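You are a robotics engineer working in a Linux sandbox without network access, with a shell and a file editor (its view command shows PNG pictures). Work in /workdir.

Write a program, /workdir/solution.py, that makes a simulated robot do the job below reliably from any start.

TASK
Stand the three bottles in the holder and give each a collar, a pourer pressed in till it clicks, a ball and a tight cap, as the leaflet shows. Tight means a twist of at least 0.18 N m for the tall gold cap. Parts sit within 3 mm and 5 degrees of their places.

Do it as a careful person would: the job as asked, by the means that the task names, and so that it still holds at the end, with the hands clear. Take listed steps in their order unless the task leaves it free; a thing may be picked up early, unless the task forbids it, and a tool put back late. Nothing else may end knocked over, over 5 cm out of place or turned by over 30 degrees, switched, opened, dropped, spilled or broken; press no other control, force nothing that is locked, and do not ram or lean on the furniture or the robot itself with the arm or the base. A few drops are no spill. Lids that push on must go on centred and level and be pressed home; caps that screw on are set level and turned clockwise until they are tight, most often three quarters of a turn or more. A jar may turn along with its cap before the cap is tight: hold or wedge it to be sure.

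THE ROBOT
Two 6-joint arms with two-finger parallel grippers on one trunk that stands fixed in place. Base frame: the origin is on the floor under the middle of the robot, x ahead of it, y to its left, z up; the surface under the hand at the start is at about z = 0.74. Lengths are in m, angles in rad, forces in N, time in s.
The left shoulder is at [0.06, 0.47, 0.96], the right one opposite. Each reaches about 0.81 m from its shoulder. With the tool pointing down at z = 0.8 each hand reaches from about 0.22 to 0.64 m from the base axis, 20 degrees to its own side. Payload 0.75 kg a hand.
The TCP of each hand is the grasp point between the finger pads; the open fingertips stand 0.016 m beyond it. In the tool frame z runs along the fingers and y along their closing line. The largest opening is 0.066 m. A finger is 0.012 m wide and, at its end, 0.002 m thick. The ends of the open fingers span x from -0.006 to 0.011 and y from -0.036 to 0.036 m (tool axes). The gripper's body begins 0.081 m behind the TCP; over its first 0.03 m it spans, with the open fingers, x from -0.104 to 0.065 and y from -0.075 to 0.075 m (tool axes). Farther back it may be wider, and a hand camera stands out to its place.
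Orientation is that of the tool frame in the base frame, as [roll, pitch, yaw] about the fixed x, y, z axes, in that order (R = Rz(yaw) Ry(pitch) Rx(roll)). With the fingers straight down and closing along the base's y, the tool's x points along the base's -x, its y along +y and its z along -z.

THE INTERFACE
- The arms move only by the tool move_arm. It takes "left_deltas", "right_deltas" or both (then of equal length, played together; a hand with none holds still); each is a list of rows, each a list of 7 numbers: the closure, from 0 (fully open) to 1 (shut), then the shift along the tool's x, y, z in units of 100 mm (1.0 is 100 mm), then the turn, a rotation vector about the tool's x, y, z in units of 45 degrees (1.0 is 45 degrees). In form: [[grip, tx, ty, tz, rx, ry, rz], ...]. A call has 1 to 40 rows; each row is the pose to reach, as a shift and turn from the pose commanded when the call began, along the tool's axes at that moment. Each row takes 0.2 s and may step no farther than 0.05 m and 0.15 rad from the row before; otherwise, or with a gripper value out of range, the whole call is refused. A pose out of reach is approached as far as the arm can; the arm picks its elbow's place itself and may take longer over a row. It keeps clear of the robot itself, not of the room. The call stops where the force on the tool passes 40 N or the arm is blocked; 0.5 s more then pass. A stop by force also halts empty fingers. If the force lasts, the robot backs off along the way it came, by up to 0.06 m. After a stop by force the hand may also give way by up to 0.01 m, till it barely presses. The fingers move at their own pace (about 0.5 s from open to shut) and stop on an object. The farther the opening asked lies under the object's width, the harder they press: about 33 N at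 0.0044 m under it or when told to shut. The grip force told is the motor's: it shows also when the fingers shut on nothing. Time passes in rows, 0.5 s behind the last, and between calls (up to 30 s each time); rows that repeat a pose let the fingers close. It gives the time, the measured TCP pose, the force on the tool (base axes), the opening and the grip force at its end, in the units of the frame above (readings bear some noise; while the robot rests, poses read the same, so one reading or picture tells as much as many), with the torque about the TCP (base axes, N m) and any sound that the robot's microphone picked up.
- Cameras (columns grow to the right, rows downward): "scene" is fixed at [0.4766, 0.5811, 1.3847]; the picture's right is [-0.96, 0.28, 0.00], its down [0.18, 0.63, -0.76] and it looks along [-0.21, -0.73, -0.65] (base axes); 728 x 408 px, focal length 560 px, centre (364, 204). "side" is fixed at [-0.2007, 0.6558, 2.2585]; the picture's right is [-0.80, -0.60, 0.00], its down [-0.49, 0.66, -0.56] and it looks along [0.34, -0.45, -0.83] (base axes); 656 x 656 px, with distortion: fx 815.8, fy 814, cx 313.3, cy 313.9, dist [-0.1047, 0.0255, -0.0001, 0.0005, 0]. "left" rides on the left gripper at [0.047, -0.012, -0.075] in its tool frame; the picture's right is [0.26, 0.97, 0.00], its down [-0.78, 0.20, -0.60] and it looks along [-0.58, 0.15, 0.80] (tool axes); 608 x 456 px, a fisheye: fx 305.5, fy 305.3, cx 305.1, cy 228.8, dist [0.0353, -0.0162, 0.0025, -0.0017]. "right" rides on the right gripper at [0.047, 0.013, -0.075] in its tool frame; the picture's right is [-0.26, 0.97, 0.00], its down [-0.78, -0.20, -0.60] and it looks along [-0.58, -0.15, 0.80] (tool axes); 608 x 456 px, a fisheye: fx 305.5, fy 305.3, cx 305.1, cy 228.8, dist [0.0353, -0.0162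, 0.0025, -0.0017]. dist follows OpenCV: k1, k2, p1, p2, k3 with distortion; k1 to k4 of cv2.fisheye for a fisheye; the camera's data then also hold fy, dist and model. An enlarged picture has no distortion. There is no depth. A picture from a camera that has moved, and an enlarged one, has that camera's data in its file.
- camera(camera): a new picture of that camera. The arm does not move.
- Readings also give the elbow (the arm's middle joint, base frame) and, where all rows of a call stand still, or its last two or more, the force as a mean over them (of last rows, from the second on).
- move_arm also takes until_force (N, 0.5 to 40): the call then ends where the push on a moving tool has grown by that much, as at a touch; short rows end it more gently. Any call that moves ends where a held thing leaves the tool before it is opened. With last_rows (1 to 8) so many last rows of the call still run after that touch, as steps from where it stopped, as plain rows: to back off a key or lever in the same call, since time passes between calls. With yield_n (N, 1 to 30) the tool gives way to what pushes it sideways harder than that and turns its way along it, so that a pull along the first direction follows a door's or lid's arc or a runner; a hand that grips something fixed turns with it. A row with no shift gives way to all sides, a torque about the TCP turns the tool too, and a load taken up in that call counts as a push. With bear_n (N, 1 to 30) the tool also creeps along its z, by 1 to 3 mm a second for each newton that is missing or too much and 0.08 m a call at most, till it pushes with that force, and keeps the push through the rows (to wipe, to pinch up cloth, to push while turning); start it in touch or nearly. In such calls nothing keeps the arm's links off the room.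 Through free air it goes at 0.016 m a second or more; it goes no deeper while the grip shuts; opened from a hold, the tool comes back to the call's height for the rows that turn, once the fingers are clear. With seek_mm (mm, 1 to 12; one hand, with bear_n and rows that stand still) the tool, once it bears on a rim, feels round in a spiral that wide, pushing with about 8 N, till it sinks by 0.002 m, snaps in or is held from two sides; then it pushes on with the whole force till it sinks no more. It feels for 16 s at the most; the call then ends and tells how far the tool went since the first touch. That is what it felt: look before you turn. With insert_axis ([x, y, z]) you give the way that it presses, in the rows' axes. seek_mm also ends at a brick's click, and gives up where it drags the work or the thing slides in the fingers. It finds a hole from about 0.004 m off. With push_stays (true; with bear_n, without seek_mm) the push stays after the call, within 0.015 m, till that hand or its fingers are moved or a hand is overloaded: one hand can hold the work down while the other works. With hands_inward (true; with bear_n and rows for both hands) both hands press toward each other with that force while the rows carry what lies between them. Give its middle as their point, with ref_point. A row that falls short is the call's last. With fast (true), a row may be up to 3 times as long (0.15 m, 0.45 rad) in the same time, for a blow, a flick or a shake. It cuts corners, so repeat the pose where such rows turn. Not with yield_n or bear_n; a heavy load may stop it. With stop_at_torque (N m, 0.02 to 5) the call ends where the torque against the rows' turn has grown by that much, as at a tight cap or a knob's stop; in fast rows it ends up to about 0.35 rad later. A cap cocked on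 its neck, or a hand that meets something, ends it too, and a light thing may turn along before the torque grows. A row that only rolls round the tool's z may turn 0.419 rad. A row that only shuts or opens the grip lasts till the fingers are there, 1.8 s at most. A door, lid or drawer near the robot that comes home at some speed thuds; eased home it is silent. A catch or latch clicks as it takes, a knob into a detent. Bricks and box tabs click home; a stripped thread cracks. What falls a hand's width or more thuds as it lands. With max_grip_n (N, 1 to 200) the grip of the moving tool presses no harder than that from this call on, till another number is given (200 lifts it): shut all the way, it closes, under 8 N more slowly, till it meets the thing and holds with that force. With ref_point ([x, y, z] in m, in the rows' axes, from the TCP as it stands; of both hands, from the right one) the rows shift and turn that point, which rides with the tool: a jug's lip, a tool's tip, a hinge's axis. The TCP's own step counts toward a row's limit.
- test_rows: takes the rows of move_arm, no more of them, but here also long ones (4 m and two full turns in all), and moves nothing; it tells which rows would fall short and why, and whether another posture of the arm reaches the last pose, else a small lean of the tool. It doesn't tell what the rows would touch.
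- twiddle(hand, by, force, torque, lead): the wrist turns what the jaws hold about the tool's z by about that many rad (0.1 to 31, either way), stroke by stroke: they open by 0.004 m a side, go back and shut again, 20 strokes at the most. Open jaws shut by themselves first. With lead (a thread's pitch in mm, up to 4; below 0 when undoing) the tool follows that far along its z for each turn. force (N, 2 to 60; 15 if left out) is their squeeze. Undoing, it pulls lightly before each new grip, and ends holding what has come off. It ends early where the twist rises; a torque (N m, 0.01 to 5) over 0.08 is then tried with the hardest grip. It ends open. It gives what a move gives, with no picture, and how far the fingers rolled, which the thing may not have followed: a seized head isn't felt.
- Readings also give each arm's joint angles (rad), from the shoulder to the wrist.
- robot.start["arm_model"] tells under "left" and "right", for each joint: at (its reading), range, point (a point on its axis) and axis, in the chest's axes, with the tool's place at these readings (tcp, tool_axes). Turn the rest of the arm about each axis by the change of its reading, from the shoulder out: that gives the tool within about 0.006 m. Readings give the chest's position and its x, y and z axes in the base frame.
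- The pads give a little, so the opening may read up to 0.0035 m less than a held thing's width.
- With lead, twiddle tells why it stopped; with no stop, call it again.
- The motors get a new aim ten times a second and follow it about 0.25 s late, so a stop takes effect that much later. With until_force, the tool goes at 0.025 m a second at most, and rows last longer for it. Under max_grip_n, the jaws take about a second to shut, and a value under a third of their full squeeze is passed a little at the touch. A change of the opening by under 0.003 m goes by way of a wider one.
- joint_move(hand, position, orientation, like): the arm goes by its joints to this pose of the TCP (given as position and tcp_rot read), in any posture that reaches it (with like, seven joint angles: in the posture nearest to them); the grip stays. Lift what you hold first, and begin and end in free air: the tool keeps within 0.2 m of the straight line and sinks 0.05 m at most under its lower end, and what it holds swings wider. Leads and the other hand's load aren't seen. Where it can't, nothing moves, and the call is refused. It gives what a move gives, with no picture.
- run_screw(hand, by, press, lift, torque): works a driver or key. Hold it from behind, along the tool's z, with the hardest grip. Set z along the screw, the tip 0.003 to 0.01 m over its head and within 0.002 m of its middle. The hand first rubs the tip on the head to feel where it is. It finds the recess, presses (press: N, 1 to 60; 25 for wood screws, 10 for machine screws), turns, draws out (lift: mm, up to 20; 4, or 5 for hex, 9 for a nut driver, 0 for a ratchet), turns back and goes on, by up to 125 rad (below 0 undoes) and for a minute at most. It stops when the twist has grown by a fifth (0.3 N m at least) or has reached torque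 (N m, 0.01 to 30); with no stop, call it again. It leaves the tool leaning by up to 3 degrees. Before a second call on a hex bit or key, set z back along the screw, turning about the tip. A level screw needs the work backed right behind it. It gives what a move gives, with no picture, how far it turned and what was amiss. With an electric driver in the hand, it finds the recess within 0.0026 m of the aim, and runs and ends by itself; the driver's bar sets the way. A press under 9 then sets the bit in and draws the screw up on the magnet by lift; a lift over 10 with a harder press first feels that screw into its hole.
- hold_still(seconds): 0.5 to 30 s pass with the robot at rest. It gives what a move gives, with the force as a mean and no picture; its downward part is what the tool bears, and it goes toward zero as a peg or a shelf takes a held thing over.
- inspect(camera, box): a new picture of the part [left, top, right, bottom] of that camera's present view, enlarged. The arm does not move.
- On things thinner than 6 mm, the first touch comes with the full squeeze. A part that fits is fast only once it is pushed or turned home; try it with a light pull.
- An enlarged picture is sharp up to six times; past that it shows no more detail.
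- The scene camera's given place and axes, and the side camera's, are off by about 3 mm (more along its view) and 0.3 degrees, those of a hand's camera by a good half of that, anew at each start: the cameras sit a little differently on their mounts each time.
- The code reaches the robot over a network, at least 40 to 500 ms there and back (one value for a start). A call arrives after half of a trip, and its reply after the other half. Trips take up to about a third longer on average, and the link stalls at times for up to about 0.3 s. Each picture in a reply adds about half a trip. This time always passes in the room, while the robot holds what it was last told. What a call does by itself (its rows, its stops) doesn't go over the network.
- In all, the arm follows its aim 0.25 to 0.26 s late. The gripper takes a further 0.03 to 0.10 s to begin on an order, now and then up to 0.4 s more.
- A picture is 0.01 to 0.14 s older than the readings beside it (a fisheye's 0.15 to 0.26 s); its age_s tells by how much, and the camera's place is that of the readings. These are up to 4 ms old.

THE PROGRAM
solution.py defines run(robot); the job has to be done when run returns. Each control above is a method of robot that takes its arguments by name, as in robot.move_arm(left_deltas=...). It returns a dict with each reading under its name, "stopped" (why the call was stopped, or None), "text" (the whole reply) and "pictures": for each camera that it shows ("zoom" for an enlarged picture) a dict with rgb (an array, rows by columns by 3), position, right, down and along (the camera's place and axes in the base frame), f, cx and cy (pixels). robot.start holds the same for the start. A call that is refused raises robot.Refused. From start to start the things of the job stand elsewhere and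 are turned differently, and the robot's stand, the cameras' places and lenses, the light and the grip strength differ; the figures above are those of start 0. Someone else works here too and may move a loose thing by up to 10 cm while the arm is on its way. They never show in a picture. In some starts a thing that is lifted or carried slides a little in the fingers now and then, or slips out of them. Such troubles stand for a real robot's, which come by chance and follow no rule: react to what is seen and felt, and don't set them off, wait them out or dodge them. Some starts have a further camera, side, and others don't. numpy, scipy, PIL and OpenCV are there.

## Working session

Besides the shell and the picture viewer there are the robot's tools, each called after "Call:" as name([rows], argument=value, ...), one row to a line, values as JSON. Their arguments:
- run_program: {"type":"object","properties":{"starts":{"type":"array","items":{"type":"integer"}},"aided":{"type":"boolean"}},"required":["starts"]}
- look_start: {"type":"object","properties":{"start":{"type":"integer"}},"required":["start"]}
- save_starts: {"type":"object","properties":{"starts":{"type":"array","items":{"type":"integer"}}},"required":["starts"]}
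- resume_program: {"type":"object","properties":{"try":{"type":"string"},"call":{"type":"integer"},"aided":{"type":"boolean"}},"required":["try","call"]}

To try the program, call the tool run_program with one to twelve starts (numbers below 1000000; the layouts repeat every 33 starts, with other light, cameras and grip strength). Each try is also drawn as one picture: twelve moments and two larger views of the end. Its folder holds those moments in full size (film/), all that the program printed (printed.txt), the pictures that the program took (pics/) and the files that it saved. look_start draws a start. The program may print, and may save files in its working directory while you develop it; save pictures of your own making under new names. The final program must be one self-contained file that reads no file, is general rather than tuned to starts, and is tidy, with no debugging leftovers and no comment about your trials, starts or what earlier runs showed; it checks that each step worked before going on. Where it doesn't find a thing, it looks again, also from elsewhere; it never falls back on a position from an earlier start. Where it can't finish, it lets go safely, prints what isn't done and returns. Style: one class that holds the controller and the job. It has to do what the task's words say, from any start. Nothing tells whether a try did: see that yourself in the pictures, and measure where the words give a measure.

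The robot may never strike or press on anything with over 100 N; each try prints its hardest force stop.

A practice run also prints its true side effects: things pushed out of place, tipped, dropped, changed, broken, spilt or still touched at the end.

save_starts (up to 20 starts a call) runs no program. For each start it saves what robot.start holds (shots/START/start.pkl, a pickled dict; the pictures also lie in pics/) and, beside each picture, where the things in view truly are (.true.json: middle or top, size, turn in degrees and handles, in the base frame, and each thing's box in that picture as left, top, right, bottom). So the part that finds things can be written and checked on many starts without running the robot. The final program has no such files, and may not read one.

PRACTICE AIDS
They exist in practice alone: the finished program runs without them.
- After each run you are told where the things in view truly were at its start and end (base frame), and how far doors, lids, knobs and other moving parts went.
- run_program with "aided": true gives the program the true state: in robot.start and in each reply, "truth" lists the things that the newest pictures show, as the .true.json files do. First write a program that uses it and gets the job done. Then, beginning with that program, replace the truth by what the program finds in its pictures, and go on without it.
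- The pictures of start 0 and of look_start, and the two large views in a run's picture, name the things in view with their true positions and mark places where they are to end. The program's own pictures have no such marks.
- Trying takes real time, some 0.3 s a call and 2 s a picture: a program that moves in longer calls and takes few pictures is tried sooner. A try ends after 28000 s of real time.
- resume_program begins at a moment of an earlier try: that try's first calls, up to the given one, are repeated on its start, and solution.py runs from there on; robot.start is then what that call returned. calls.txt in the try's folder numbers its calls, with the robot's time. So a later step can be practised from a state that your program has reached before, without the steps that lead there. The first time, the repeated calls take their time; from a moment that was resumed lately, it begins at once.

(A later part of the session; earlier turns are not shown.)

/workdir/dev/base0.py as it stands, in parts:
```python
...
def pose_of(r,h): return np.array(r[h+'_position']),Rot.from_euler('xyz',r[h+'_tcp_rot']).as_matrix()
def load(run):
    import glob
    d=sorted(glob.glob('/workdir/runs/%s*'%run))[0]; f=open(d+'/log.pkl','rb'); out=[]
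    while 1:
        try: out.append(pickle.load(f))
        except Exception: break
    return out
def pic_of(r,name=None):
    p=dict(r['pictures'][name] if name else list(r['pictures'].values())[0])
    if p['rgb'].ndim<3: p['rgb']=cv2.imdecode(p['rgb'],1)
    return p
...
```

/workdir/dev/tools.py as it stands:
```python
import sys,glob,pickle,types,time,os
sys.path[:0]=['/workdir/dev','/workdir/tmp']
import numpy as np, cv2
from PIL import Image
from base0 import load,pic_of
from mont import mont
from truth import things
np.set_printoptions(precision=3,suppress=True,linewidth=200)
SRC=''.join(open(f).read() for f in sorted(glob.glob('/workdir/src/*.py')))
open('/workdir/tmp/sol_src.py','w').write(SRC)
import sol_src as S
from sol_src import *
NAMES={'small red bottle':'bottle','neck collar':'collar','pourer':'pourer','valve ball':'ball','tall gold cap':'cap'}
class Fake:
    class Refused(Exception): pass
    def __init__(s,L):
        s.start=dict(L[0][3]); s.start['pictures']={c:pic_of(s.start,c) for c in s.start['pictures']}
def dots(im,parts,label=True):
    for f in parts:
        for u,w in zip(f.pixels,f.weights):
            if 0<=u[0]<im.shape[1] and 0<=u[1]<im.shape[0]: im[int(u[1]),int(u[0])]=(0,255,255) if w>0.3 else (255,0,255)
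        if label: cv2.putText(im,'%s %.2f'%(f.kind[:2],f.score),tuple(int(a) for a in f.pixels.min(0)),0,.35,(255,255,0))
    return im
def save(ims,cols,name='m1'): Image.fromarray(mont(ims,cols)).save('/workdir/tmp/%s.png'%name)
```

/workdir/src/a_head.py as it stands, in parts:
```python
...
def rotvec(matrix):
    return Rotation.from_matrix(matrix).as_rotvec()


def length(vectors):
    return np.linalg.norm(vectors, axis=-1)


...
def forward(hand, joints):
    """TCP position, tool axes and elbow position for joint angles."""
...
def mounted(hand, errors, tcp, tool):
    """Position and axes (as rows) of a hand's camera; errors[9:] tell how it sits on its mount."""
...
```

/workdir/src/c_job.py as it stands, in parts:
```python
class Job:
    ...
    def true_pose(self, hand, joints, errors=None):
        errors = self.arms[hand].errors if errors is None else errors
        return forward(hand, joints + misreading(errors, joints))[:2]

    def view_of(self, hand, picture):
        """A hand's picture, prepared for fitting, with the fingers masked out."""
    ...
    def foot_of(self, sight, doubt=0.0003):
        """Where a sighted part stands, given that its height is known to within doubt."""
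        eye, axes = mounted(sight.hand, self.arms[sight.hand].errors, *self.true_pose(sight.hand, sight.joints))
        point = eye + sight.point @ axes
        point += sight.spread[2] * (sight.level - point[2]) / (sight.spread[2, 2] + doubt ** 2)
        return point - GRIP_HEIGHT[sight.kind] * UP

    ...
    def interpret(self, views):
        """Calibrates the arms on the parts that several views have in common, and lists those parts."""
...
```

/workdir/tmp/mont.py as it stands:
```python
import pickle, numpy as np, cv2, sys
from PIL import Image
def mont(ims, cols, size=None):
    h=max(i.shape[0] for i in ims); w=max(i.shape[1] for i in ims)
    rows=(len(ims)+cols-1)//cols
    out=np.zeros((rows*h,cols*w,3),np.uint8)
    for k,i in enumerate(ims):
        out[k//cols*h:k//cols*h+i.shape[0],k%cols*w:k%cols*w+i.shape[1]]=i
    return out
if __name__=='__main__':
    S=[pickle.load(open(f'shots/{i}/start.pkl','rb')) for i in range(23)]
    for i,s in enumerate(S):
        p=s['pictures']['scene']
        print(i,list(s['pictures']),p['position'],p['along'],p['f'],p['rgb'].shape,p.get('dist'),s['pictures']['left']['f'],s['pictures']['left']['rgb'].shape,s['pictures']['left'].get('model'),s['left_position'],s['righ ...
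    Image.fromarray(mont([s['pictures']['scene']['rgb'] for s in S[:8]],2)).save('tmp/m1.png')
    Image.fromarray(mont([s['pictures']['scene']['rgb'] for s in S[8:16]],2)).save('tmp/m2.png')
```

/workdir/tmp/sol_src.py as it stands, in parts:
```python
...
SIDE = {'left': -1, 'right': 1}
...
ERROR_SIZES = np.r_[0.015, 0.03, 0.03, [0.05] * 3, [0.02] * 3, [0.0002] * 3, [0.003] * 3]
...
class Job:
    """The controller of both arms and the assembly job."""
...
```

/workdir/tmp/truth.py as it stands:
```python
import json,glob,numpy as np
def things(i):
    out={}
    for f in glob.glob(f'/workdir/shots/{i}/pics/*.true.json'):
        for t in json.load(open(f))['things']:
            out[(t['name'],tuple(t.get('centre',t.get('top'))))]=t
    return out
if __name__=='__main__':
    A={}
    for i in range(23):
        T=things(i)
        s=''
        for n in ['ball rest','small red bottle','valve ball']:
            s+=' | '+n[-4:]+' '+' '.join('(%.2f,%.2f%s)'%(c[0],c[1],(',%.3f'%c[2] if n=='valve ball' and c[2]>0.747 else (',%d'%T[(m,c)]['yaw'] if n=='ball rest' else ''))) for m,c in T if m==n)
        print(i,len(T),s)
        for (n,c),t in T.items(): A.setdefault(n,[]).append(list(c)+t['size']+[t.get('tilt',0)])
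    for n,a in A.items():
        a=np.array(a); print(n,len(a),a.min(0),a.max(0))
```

```bash
cd /workdir; export OMP_NUM_THREADS=1; cat > tmp/sv2.py <<'E'
import sys; sys.path.insert(0,'/workdir/dev')
from tools import *
for i in map(int,sys.argv[1:]):
    L=load('010_start%d'%i); job=Job(Fake(L)); V=[]
    for k,(n,name,kw,r) in enumerate(L):
        if name=='camera':
            v=job.view_of(kw['camera'],pic_of(r)); v.q=np.delete(L[k-2][3][v.hand+'_joint angles'],2); V.append(v)
    G=job.interpret(V); T=[(NAMES[n],np.array(c)) for n,c in things(i) if n in NAMES]
    for v in V:
        E=[min((job.foot_of(s,1)-[*c[:2],.74] for k,c in T if k==s.kind),key=length) for s in job.sightings if s.joints is v.joints and s.kind not in('ring','ball')]
        print(v.hand,v.joints,abs(v.joints-v.q).max().round(3),len(E),*((np.round(np.mean(E,0)*1e3,1),np.round(np.std(E,0)*1e3,1)) if E else ()))
E
python tmp/sv2.py 0 3
```

```text
right [-0.03   0.041  1.675 -0.009  1.782 -0.028] 0.002 6 [ 6.  -3.5 -0.2] [1.3 1.8 2.1]
right [0.711 0.472 1.059 0.233 1.882 0.76 ] 0.003 4 [ 6.4 -2.   2. ] [0.8 1.1 1.5]
right [0.746 0.49  1.105 0.273 1.447 1.926] 0.003 7 [ 5.9 -3.7 -0.4] [0.6 2.8 2.9]
right [0.424 0.421 1.252 0.312 1.187 2.345] 0.003 9 [ 5.8 -2.5 -0.6] [2.  2.5 2.4]
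right [ 0.181  0.343  1.34  -0.297  1.553 -1.415] 3.142 6 [-3.  -6.4  2.4] [2.1 1.6 1.1]
left [-0.033  0.045  1.672 -0.008  1.783 -0.036] 0.007 0
left [0.712 0.472 1.06  0.23  1.882 0.753] 0.003 2 [10.1  1.7  1.3] [1.7 1.6 4.6]
left [0.741 0.493 1.11  0.28  1.44  1.914] 0.004 3 [ 8.8  0.3 -2.1] [2.2 1.  0.6]
left [0.422 0.422 1.246 0.313 1.192 2.344] 0.004 5 [ 4.6 -4.1 -4.4] [4.5 4.6 2.9]
left [ 0.18   0.309  1.338 -0.3    1.553 -1.416] 3.146 1 [ 11.2 -10.4  -5.6] [0. 0. 0.]
right [-0.031  0.041  1.675 -0.006  1.782 -0.03 ] 0.002 7 [10.3 -2.1 -1.8] [3.3 1.9 2.7]
right [0.711 0.475 1.055 0.237 1.886 0.76 ] 0.003 6 [10.   0.4 -0.4] [0.5 3.  2.8]
right [0.744 0.49  1.109 0.277 1.445 1.924] 0.002 6 [11.7 -1.8 -0.3] [3.5 6.4 4.5]
right [0.426 0.416 1.256 0.308 1.186 2.353] 0.002 6 [ 9.2 -0.1 -0.3] [1.7 3.1 2.9]
right [ 0.183  0.34   1.342 -0.299  1.551 -1.409] 3.14 7 [39.4  5.   1.5] [1.9 2.4 7.1]
left [-0.034  0.037  1.68  -0.011  1.783 -0.04 ] 0.004 1 [ 8.9 -3.1 -1.6] [0. 0. 0.]
left [0.712 0.464 1.073 0.234 1.873 0.756] 0.008 3 [10.2 -1.2 -2.6] [0.4 1.5 0.9]
left [0.743 0.487 1.117 0.281 1.441 1.918] 0.009 3 [12.6 -1.7 -2.1] [1.6 1.5 1.5]
left [0.424 0.416 1.256 0.313 1.19  2.343] 0.006 2 [ 7.3 -3.5 -3.2] [0.5 2.2 1.8]
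left [ 0.181  0.301  1.35  -0.3    1.545 -1.413] 3.143 1 [31.   6.8 -2. ] [0. 0. 0.]
```

```bash
cd /workdir; export OMP_NUM_THREADS=1; cat >> dev/tools.py <<'E'
def survey_views(job,L):
    V=[]
    for k,(n,name,kw,r) in enumerate(L):
        if name=='camera':
            v=job.view_of(kw['camera'],pic_of(r)); q=np.delete(L[k-2][3][v.hand+'_joint angles'],2); V.append(v)
            if q[4]<0: v.joints=q
    return V
E
sed -i 's/    V=\[job.view_of.*/    V=survey_views(job,L)/' tmp/sv.py; (python tmp/sv.py 0 3 2 > tmp/o1.txt & python tmp/sv.py 6 10 12 > tmp/o2.txt; wait); cat tmp/o1.txt tmp/o2.txt
```

```text
START 0 t 13.8 sizes [0.793 1.404 7.037]
left [ 28.7  13.1 -31.1 -71.5  -4.   20.2  -1.9  -4.3   4.    0.1  -0.1  -0.4  -1.    2.    0.1]
right [-21.4   5.  -10.8  19.7  12.6  32.3  -9.5  -8.   12.1   1.1  -0.7   0.    2.4   4.8  -0.6]
  false ring [ 0.367 -0.036] 1 [[0.31, 0.97, 0.75]]
  false ball [0.489 0.019] 1 [[0.29, 0.91, 0.74]]
  missed [] err [ 5.762 -3.339] [2.172 1.443] [array([0.368, 0.04 ]), array([ 0.367, -0.053]), array([ 0.366, -0.145])]
   ring [6, 5, 5] min [0.537 0.558] med [ 0.676  0.908 -0.08 ] 1.01
   collar [3, 4, 4] min [0.398 0.229] med [ 0.724  0.474 -3.219] 2.55
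   bottle [4, 3, 4] min [0.39  0.447] med [ 0.488  0.599 -2.796] 2.12
   cap [3, 3, 3] min [0.779 0.898] med [0.81  0.924 0.114] 1.19
   pourer [4, 4, 3] min [0.455 0.88 ] med [0.525 0.983 2.777] 1.38
   ball [4, 4, 2] min [0.222 1.   ] med [ 0.33   1.    -0.043] 0.38
START 3 t 12.5 sizes [0.847 1.588 3.807]
left [-16.3  -9.9  -4.6  44.4 -31.5 -69.9   1.9   3.3   2.5  -0.7   0.1  -0.3   0.4   0.5   0. ]
right [-17.5 -13.8  10.7  36.8 -36.5  20.8   5.8  -7.1 -14.2   2.1   2.7  -1.9   0.   -0.9  -0.7]
  missed [] err [ 7.04 -0.62] [1.38 1.33] [array([ 0.416, -0.292]), array([ 0.417, -0.2  ]), array([ 0.417, -0.108])]
   ring [3, 4, 6] min [0.664 0.819] med [ 0.747  0.974 -0.278] 0.73
   collar [5, 4, 3] min [0.537 0.316] med [ 0.743  0.591 -4.107] 1.49
   cap [3, 2, 3] min [0.666 0.807] med [ 0.8    0.91  -0.546] 1.23
   bottle [6, 4, 2] min [0.43  0.481] med [ 0.528  0.607 -2.518] 1.4
   pourer [4, 3, 3] min [0.421 0.753] med [0.54  0.996 0.877] 2.48
   ball [4, 5, 2] min [0.258 0.922] med [ 0.359  1.    -0.398] 0.53
START 2 t 12.9 sizes [0.639 1.278 7.557]
left [ 40.3   4.7 -14.6 -65.5 -52.3 -13.7   1.1  -2.1  -3.6   2.1  -0.3  -2.1   0.4   0.6  -0. ]
right [-14.6  -2.5  -2.1 -38.3  48.1   1.2  -4.   -1.7   5.9  -0.6   1.2  -0.9  -1.2   1.6  -1.2]
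  missed [] err [-2.51  -9.371] [5.837 3.047] [array([ 0.307, -0.3  ]), array([ 0.309, -0.208]), array([ 0.312, -0.115])]
   ring [4, 5, 5] min [0.503 0.842] med [0.711 0.929 0.049] 1.13
   bottle [2, 2, 1] min [0.47  0.487] med [ 0.489  0.519 -2.479] 1.79
   cap [4, 3, 5] min [0.631 0.842] med [ 0.757  0.903 -0.08 ] 2.19
   collar [4, 3, 2] min [0.32  0.395] med [ 0.682  0.538 -3.25 ] 3.7
   pourer [2, 5, 4] min [0.44  0.807] med [0.51  0.945 0.744] 2.0
   ball [3, 4, 3] min [0.288 1.   ] med [ 0.353  1.    -0.346] 0.37
START 6 t 13.8 sizes [0.857 1.537 3.354]
left [ 26.4   4.7 -12.1 -54.2 -28.1 -63.8  -3.5  -1.7  -0.9  -0.5   1.1   0.4   2.1   2.5   0.8]
right [ -8.8  -3.8  -1.6 -11.8   9.9  52.7  -5.3   0.3   6.    2.2  -0.4  -1.4   0.2   3.4  -1. ]
  missed [('ball', array([ 0.389, -0.332,  0.752]))] err [ 2.883 -4.172] [2.9   1.877] [array([ 0.412, -0.297]), array([ 0.413, -0.204]), array([ 0.414, -0.112])]
   ring [3, 4, 5] min [0.645 0.833] med [0.746 0.98  0.468] 0.64
   bottle [5, 2, 3] min [0.425 0.48 ] med [ 0.535  0.598 -2.204] 2.15
   collar [4, 6, 4] min [0.577 0.163] med [ 0.749  0.621 -2.998] 1.98
   cap [4, 4, 4] min [0.724 0.835] med [ 0.815  0.875 -1.344] 1.21
   pourer [4, 3, 4] min [0.46  0.805] med [0.621 1.    0.959] 1.33
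   ball [4, 4] min [0.231 0.589] med [ 0.325  0.98  -0.157] 0.48
START 10 t 12.1 sizes [0.682 1.871 4.081]
left [ 14.   -8.3   1.6  -3.6 -40.7  58.7   6.5   2.6  13.4  -1.6  -0.4   3.3   0.5   1.9  -0.5]
right [-45.1  -4.8   6.7  66.7  40.3 -30.2 -10.8  -0.1  -1.6  -2.3  -0.1   0.2   2.7  -1.7  -0.5]
  missed [] err [-3.606 -6.282] [5.911 3.325] [array([ 0.456, -0.298]), array([ 0.458, -0.205]), array([ 0.46 , -0.113])]
   ring [4, 4, 5] min [0.654 0.661] med [0.723 0.917 0.093] 0.56
   collar [3, 3, 1] min [0.61  0.474] med [ 0.635  0.628 -4.394] 0.63
   cap [3, 1, 2] min [0.693 0.859] med [0.753 0.881 0.26 ] 0.66
   pourer [3, 2, 3] min [0.454 0.812] med [0.511 0.901 2.642] 1.44
   ball [4, 4, 4] min [0.229 1.   ] med [ 0.355  1.    -0.228] 0.37
   bottle [5, 3, 3] min [0.411 0.533] med [ 0.544  0.625 -3.713] 2.51
START 12 t 13.1 sizes [0.825 2.025 5.287]
left [-12.7 -12.    4.5  21.2  -5.4 -63.4   2.3   2.2  -5.2  -1.3   2.2   2.7  -0.1   1.1   0.3]
right [  1.9   4.9  -7.2  -3.5  -6.8 -19.2  -9.8  -3.5   3.6  -0.2  -0.9   2.5  -1.1   0.1  -0.9]
  missed [] err [3.697 1.077] [1.455 0.551] [array([ 0.364, -0.191]), array([ 0.363, -0.099]), array([ 0.363, -0.007])]
   ring [4, 5, 4] min [0.635 0.813] med [ 0.704  0.987 -0.878] 0.94
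   bottle [3, 3, 1] min [0.447 0.41 ] med [ 0.55   0.562 -1.62 ] 2.35
   collar [4, 3, 4] min [0.402 0.139] med [ 0.713  0.493 -4.951] 2.39
   cap [3, 3, 2] min [0.677 0.781] med [ 0.756  0.881 -1.204] 1.64
   pourer [5, 4, 4] min [0.39  0.846] med [0.52  0.982 3.364] 1.8
   ball [4, 4, 4] min [0.259 0.72 ] med [ 0.35   1.    -0.119] 0.58
```

```bash
cd /workdir; export OMP_NUM_THREADS=1; cat > tmp/sv3.py <<'E'
import sys; sys.path.insert(0,'/workdir/dev')
from tools import *
from scipy.optimize import least_squares
for i in map(int,sys.argv[1:]):
    L=load('010_start%d'%i); job=Job(Fake(L)); V=survey_views(job,L)
    G=job.interpret(V); T=[(NAMES[n],np.array(c)) for n,c in things(i) if n in NAMES]
    for h in('right',):
        O=[]
        for s in job.sightings:
            if s.hand==h and s.kind not in('ring',):
                f=job.foot_of(s); c=min((c for k,c in T if k==s.kind),key=lambda c:length(c[:2]-f[:2]))
                if length(c[:2]-f[:2])<.02 and not(s.kind=='ball' and c[2]>.748): O.append((s,np.r_[c[:2],s.level]))
        Q=np.array([s.joints for s,_ in O]); P=np.array([s.point for s,_ in O]); X=np.array([x for _,x in O]); W=np.linalg.inv(np.linalg.cholesky([s.spread for s,_ in O]))
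        for sb in(1e-6,.01):
            def res(z):
                e=job.arms[h].mount+z[:15]*ERROR_SIZES; eye,ax=mounted(h,e,*job.true_pose(h,Q,e)); return np.r_[(W@(eye+z[15:]*sb+np.einsum('nij,ni->nj',ax,P)-X)[...,None]).ravel(),z]
            r=least_squares(res,np.zeros(18),loss='soft_l1'); e=r.x[:15]*ERROR_SIZES; q=np.delete(L[0][3][h+'_joint angles'],2)
            print(i,h,len(O),'cost %.1f'%r.cost,np.round(e[:9]*1e3),np.round(r.x[15:]*sb*1e3,1),'tcp err',np.round((job.true_pose(h,q,e)[0]+r.x[15:]*sb-forward(h,q)[0])*1e3,1))
E
(python tmp/sv3.py 0 3 2 > tmp/o1.txt & python tmp/sv3.py 6 10 12 > tmp/o2.txt; wait); cat tmp/o1.txt tmp/o2.txt
```

```text
0 right 40 cost 38.5 [-9.  2. -5. 21. 12. 33. -5. -6. 15.] [-0. -0. -0.] tcp err [-1.1 -0.5  2. ]
0 right 40 cost 37.8 [-9.  5. -7. 21. 12. 33. -9. -6. 12.] [-0.7 -0.5 -0. ] tcp err [-1.4 -0.5  1.9]
3 right 37 cost 54.1 [ -9. -33.  25.  35. -37.  22.  26.   2.   3.] [-0. -0. -0.] tcp err [-2.3  2.8  1.4]
3 right 37 cost 30.2 [-12.   2.   6.  39. -37.  20.  -4.  -6. -15.] [-5.3 -2.4  3.1] tcp err [-2.3  4.2  1.7]
2 right 41 cost 82.2 [  3.  14. -24. -33.  48.  -7.  -8.   1. -34.] [0. 0. 0.] tcp err [-2.2 -6.   2.9]
2 right 41 cost 38.1 [ 12.   5.  -4. -36.  48.  -0.  -4.   1.   4.] [8.6 0.9 1.5] tcp err [ 1.1 -3.8  1.7]
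6 right 36 cost 26.3 [  0.   6.  -3.  -8.   9.  51. -19.   1.  -4.] [0. 0. 0.] tcp err [-0.9 -1.7  0.8]
6 right 36 cost 21.6 [ -1.  12.  -5.  -9.   9.  50. -15.   0.   0.] [0.1 1.1 2.6] tcp err [ 0.6 -0.9  1.5]
10 right 32 cost 54.9 [-40.   9.  -8.  72.  42. -45. -10.  -9. -21.] [0. 0. 0.] tcp err [-3.6  4.3  2. ]
10 right 32 cost 19.5 [-23.  -2.   9.  70.  40. -32. -13.   1.  -3.] [ 9.6 -4.   1.2] tcp err [7.6 7.4 1.6]
12 right 36 cost 41.0 [  4.  -3.   4.  -4.  -7. -16.  -6.  -0.  19.] [-0. -0. -0.] tcp err [-0.5  0.5  0.9]
12 right 36 cost 30.6 [ -2.  11. -11.  -4.  -7. -21.  -3.  -2.   4.] [-4.9  0.5  2.5] tcp err [-0.9  2.9  2. ]
```

```bash
cd /workdir; export OMP_NUM_THREADS=1; cat > tmp/k2.py <<'E'
import sys; sys.path.insert(0,'/workdir/dev')
from tools import *
from base0 import pose_of
for i in (0,3,10):
  L=load('010_start%d'%i)
  for h in SIDE:
    A=[];B=[]
    for k,(n,name,kw,r) in enumerate(L):
        if name=='camera' and kw['camera']==h:
            q=L[k-2][3]; p,R=pose_of(q,h); p2,R2,_=forward(h,np.delete(q[h+'_joint angles'],2)); c=pic_of(r)
            A.append(np.r_[R.T@(p-p2),rotvec(R2.T@R),R.T@(c['position']-p),R2.T@(c['position']-p2)])
    print(i,h,np.round(np.mean(A,0)*1e3,1),np.round(np.std(A,0)*1e3,1))
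am=L[0][3]['arm_model']
for h in SIDE: P=np.array(am[h]['point']+[am[h]['tcp']]); print(h,length(np.diff(P,axis=0))*1e3,P[1])
print(L[-2][3]['text'][:900])
E
python tmp/k2.py
```

```text
0 left [ -0.   -0.2  -0.1   0.1  -1.4  -0.5  46.6 -12.3 -75.6  46.6 -12.5 -75.7] [0.2 0.3 0.4 0.9 1.6 1.  0.7 1.  0.4 0.8 1.  0.5]
0 right [ -0.   -0.    0.    0.1  -0.9   0.9  46.7  12.5 -74.5  46.7  12.5 -74.4] [0.3 0.2 0.2 1.3 0.6 0.9 0.2 0.2 0.2 0.4 0.1 0.3]
3 left [ -0.1   0.   -0.1  -0.1   0.2  -1.2  47.4 -11.9 -75.3  47.3 -11.9 -75.4] [0.1 0.1 0.4 0.7 1.  0.4 0.8 0.9 0.4 0.9 0.8 0.6]
3 right [ -0.2   0.1   0.1  -0.6  -1.    0.7  46.8  12.6 -74.6  46.7  12.6 -74.5] [0.3 0.2 0.2 0.6 0.5 1.  0.1 0.1 0.1 0.3 0.1 0.2]
10 left [  0.1   0.1   0.   -0.1  -0.8  -1.3  46.4 -12.2 -75.5  46.6 -12.2 -75.4] [0.1 0.3 0.3 0.9 0.8 0.6 1.  1.1 0.3 0.9 1.  0.5]
10 right [ -0.2  -0.   -0.    0.8  -0.8   1.2  46.8  12.4 -74.5  46.6  12.5 -74.4] [0.3 0.3 0.3 1.2 1.4 0.5 0.2 0.2 0.1 0.3 0.4 0.4]
left [ 48.      0.    305.884 199.992  99.972 104.707  95.008] [0.06 0.47 0.  ]
right [ 48.1     0.    305.885 200.027  99.946 104.835  94.932] [ 0.06 -0.47  0.  ]
time: 48.4
left_position: [0.2845, 0.5505, 1.0949]
left_tcp_rot: [-3.133, -0.011, -3.141]
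left_contact_force: [9.8, 3.0, 4.8]
left_wrist_torque: [0.01, -0.4, 0.0]
left_gripper_width: 0.066
left_gripper_force: 0.2
left_joint angles: [-0.349, -0.382, 0.0, 1.84, 0.005, 1.7, -0.349]
left_elbow: [0.0071, 0.451, 1.261]
right_position: [0.2819, -0.5503, 1.0944]
right_tcp_rot: [3.135, -0.023, 3.14]
right_contact_force: [4.5, -0.3, 1.0]
right_wrist_torque: [-0.03, -0.11, 0.0]
right_gripper_width: 0.066
right_gripper_force: 0.0
right_joint angles: [-0.347, -0.384, 0.0, 1.843, -0.002, 1.707, -0.346]
right_elbow: [0.0059, -0.4509, 1.26]
chest position: [-0.0001, -0.0, 0.9599]
chest axes: [[1.0, 0.0, 0.0], [0.0, 1.0, 0.0], [0.0, 0.0, 1.0]]
```

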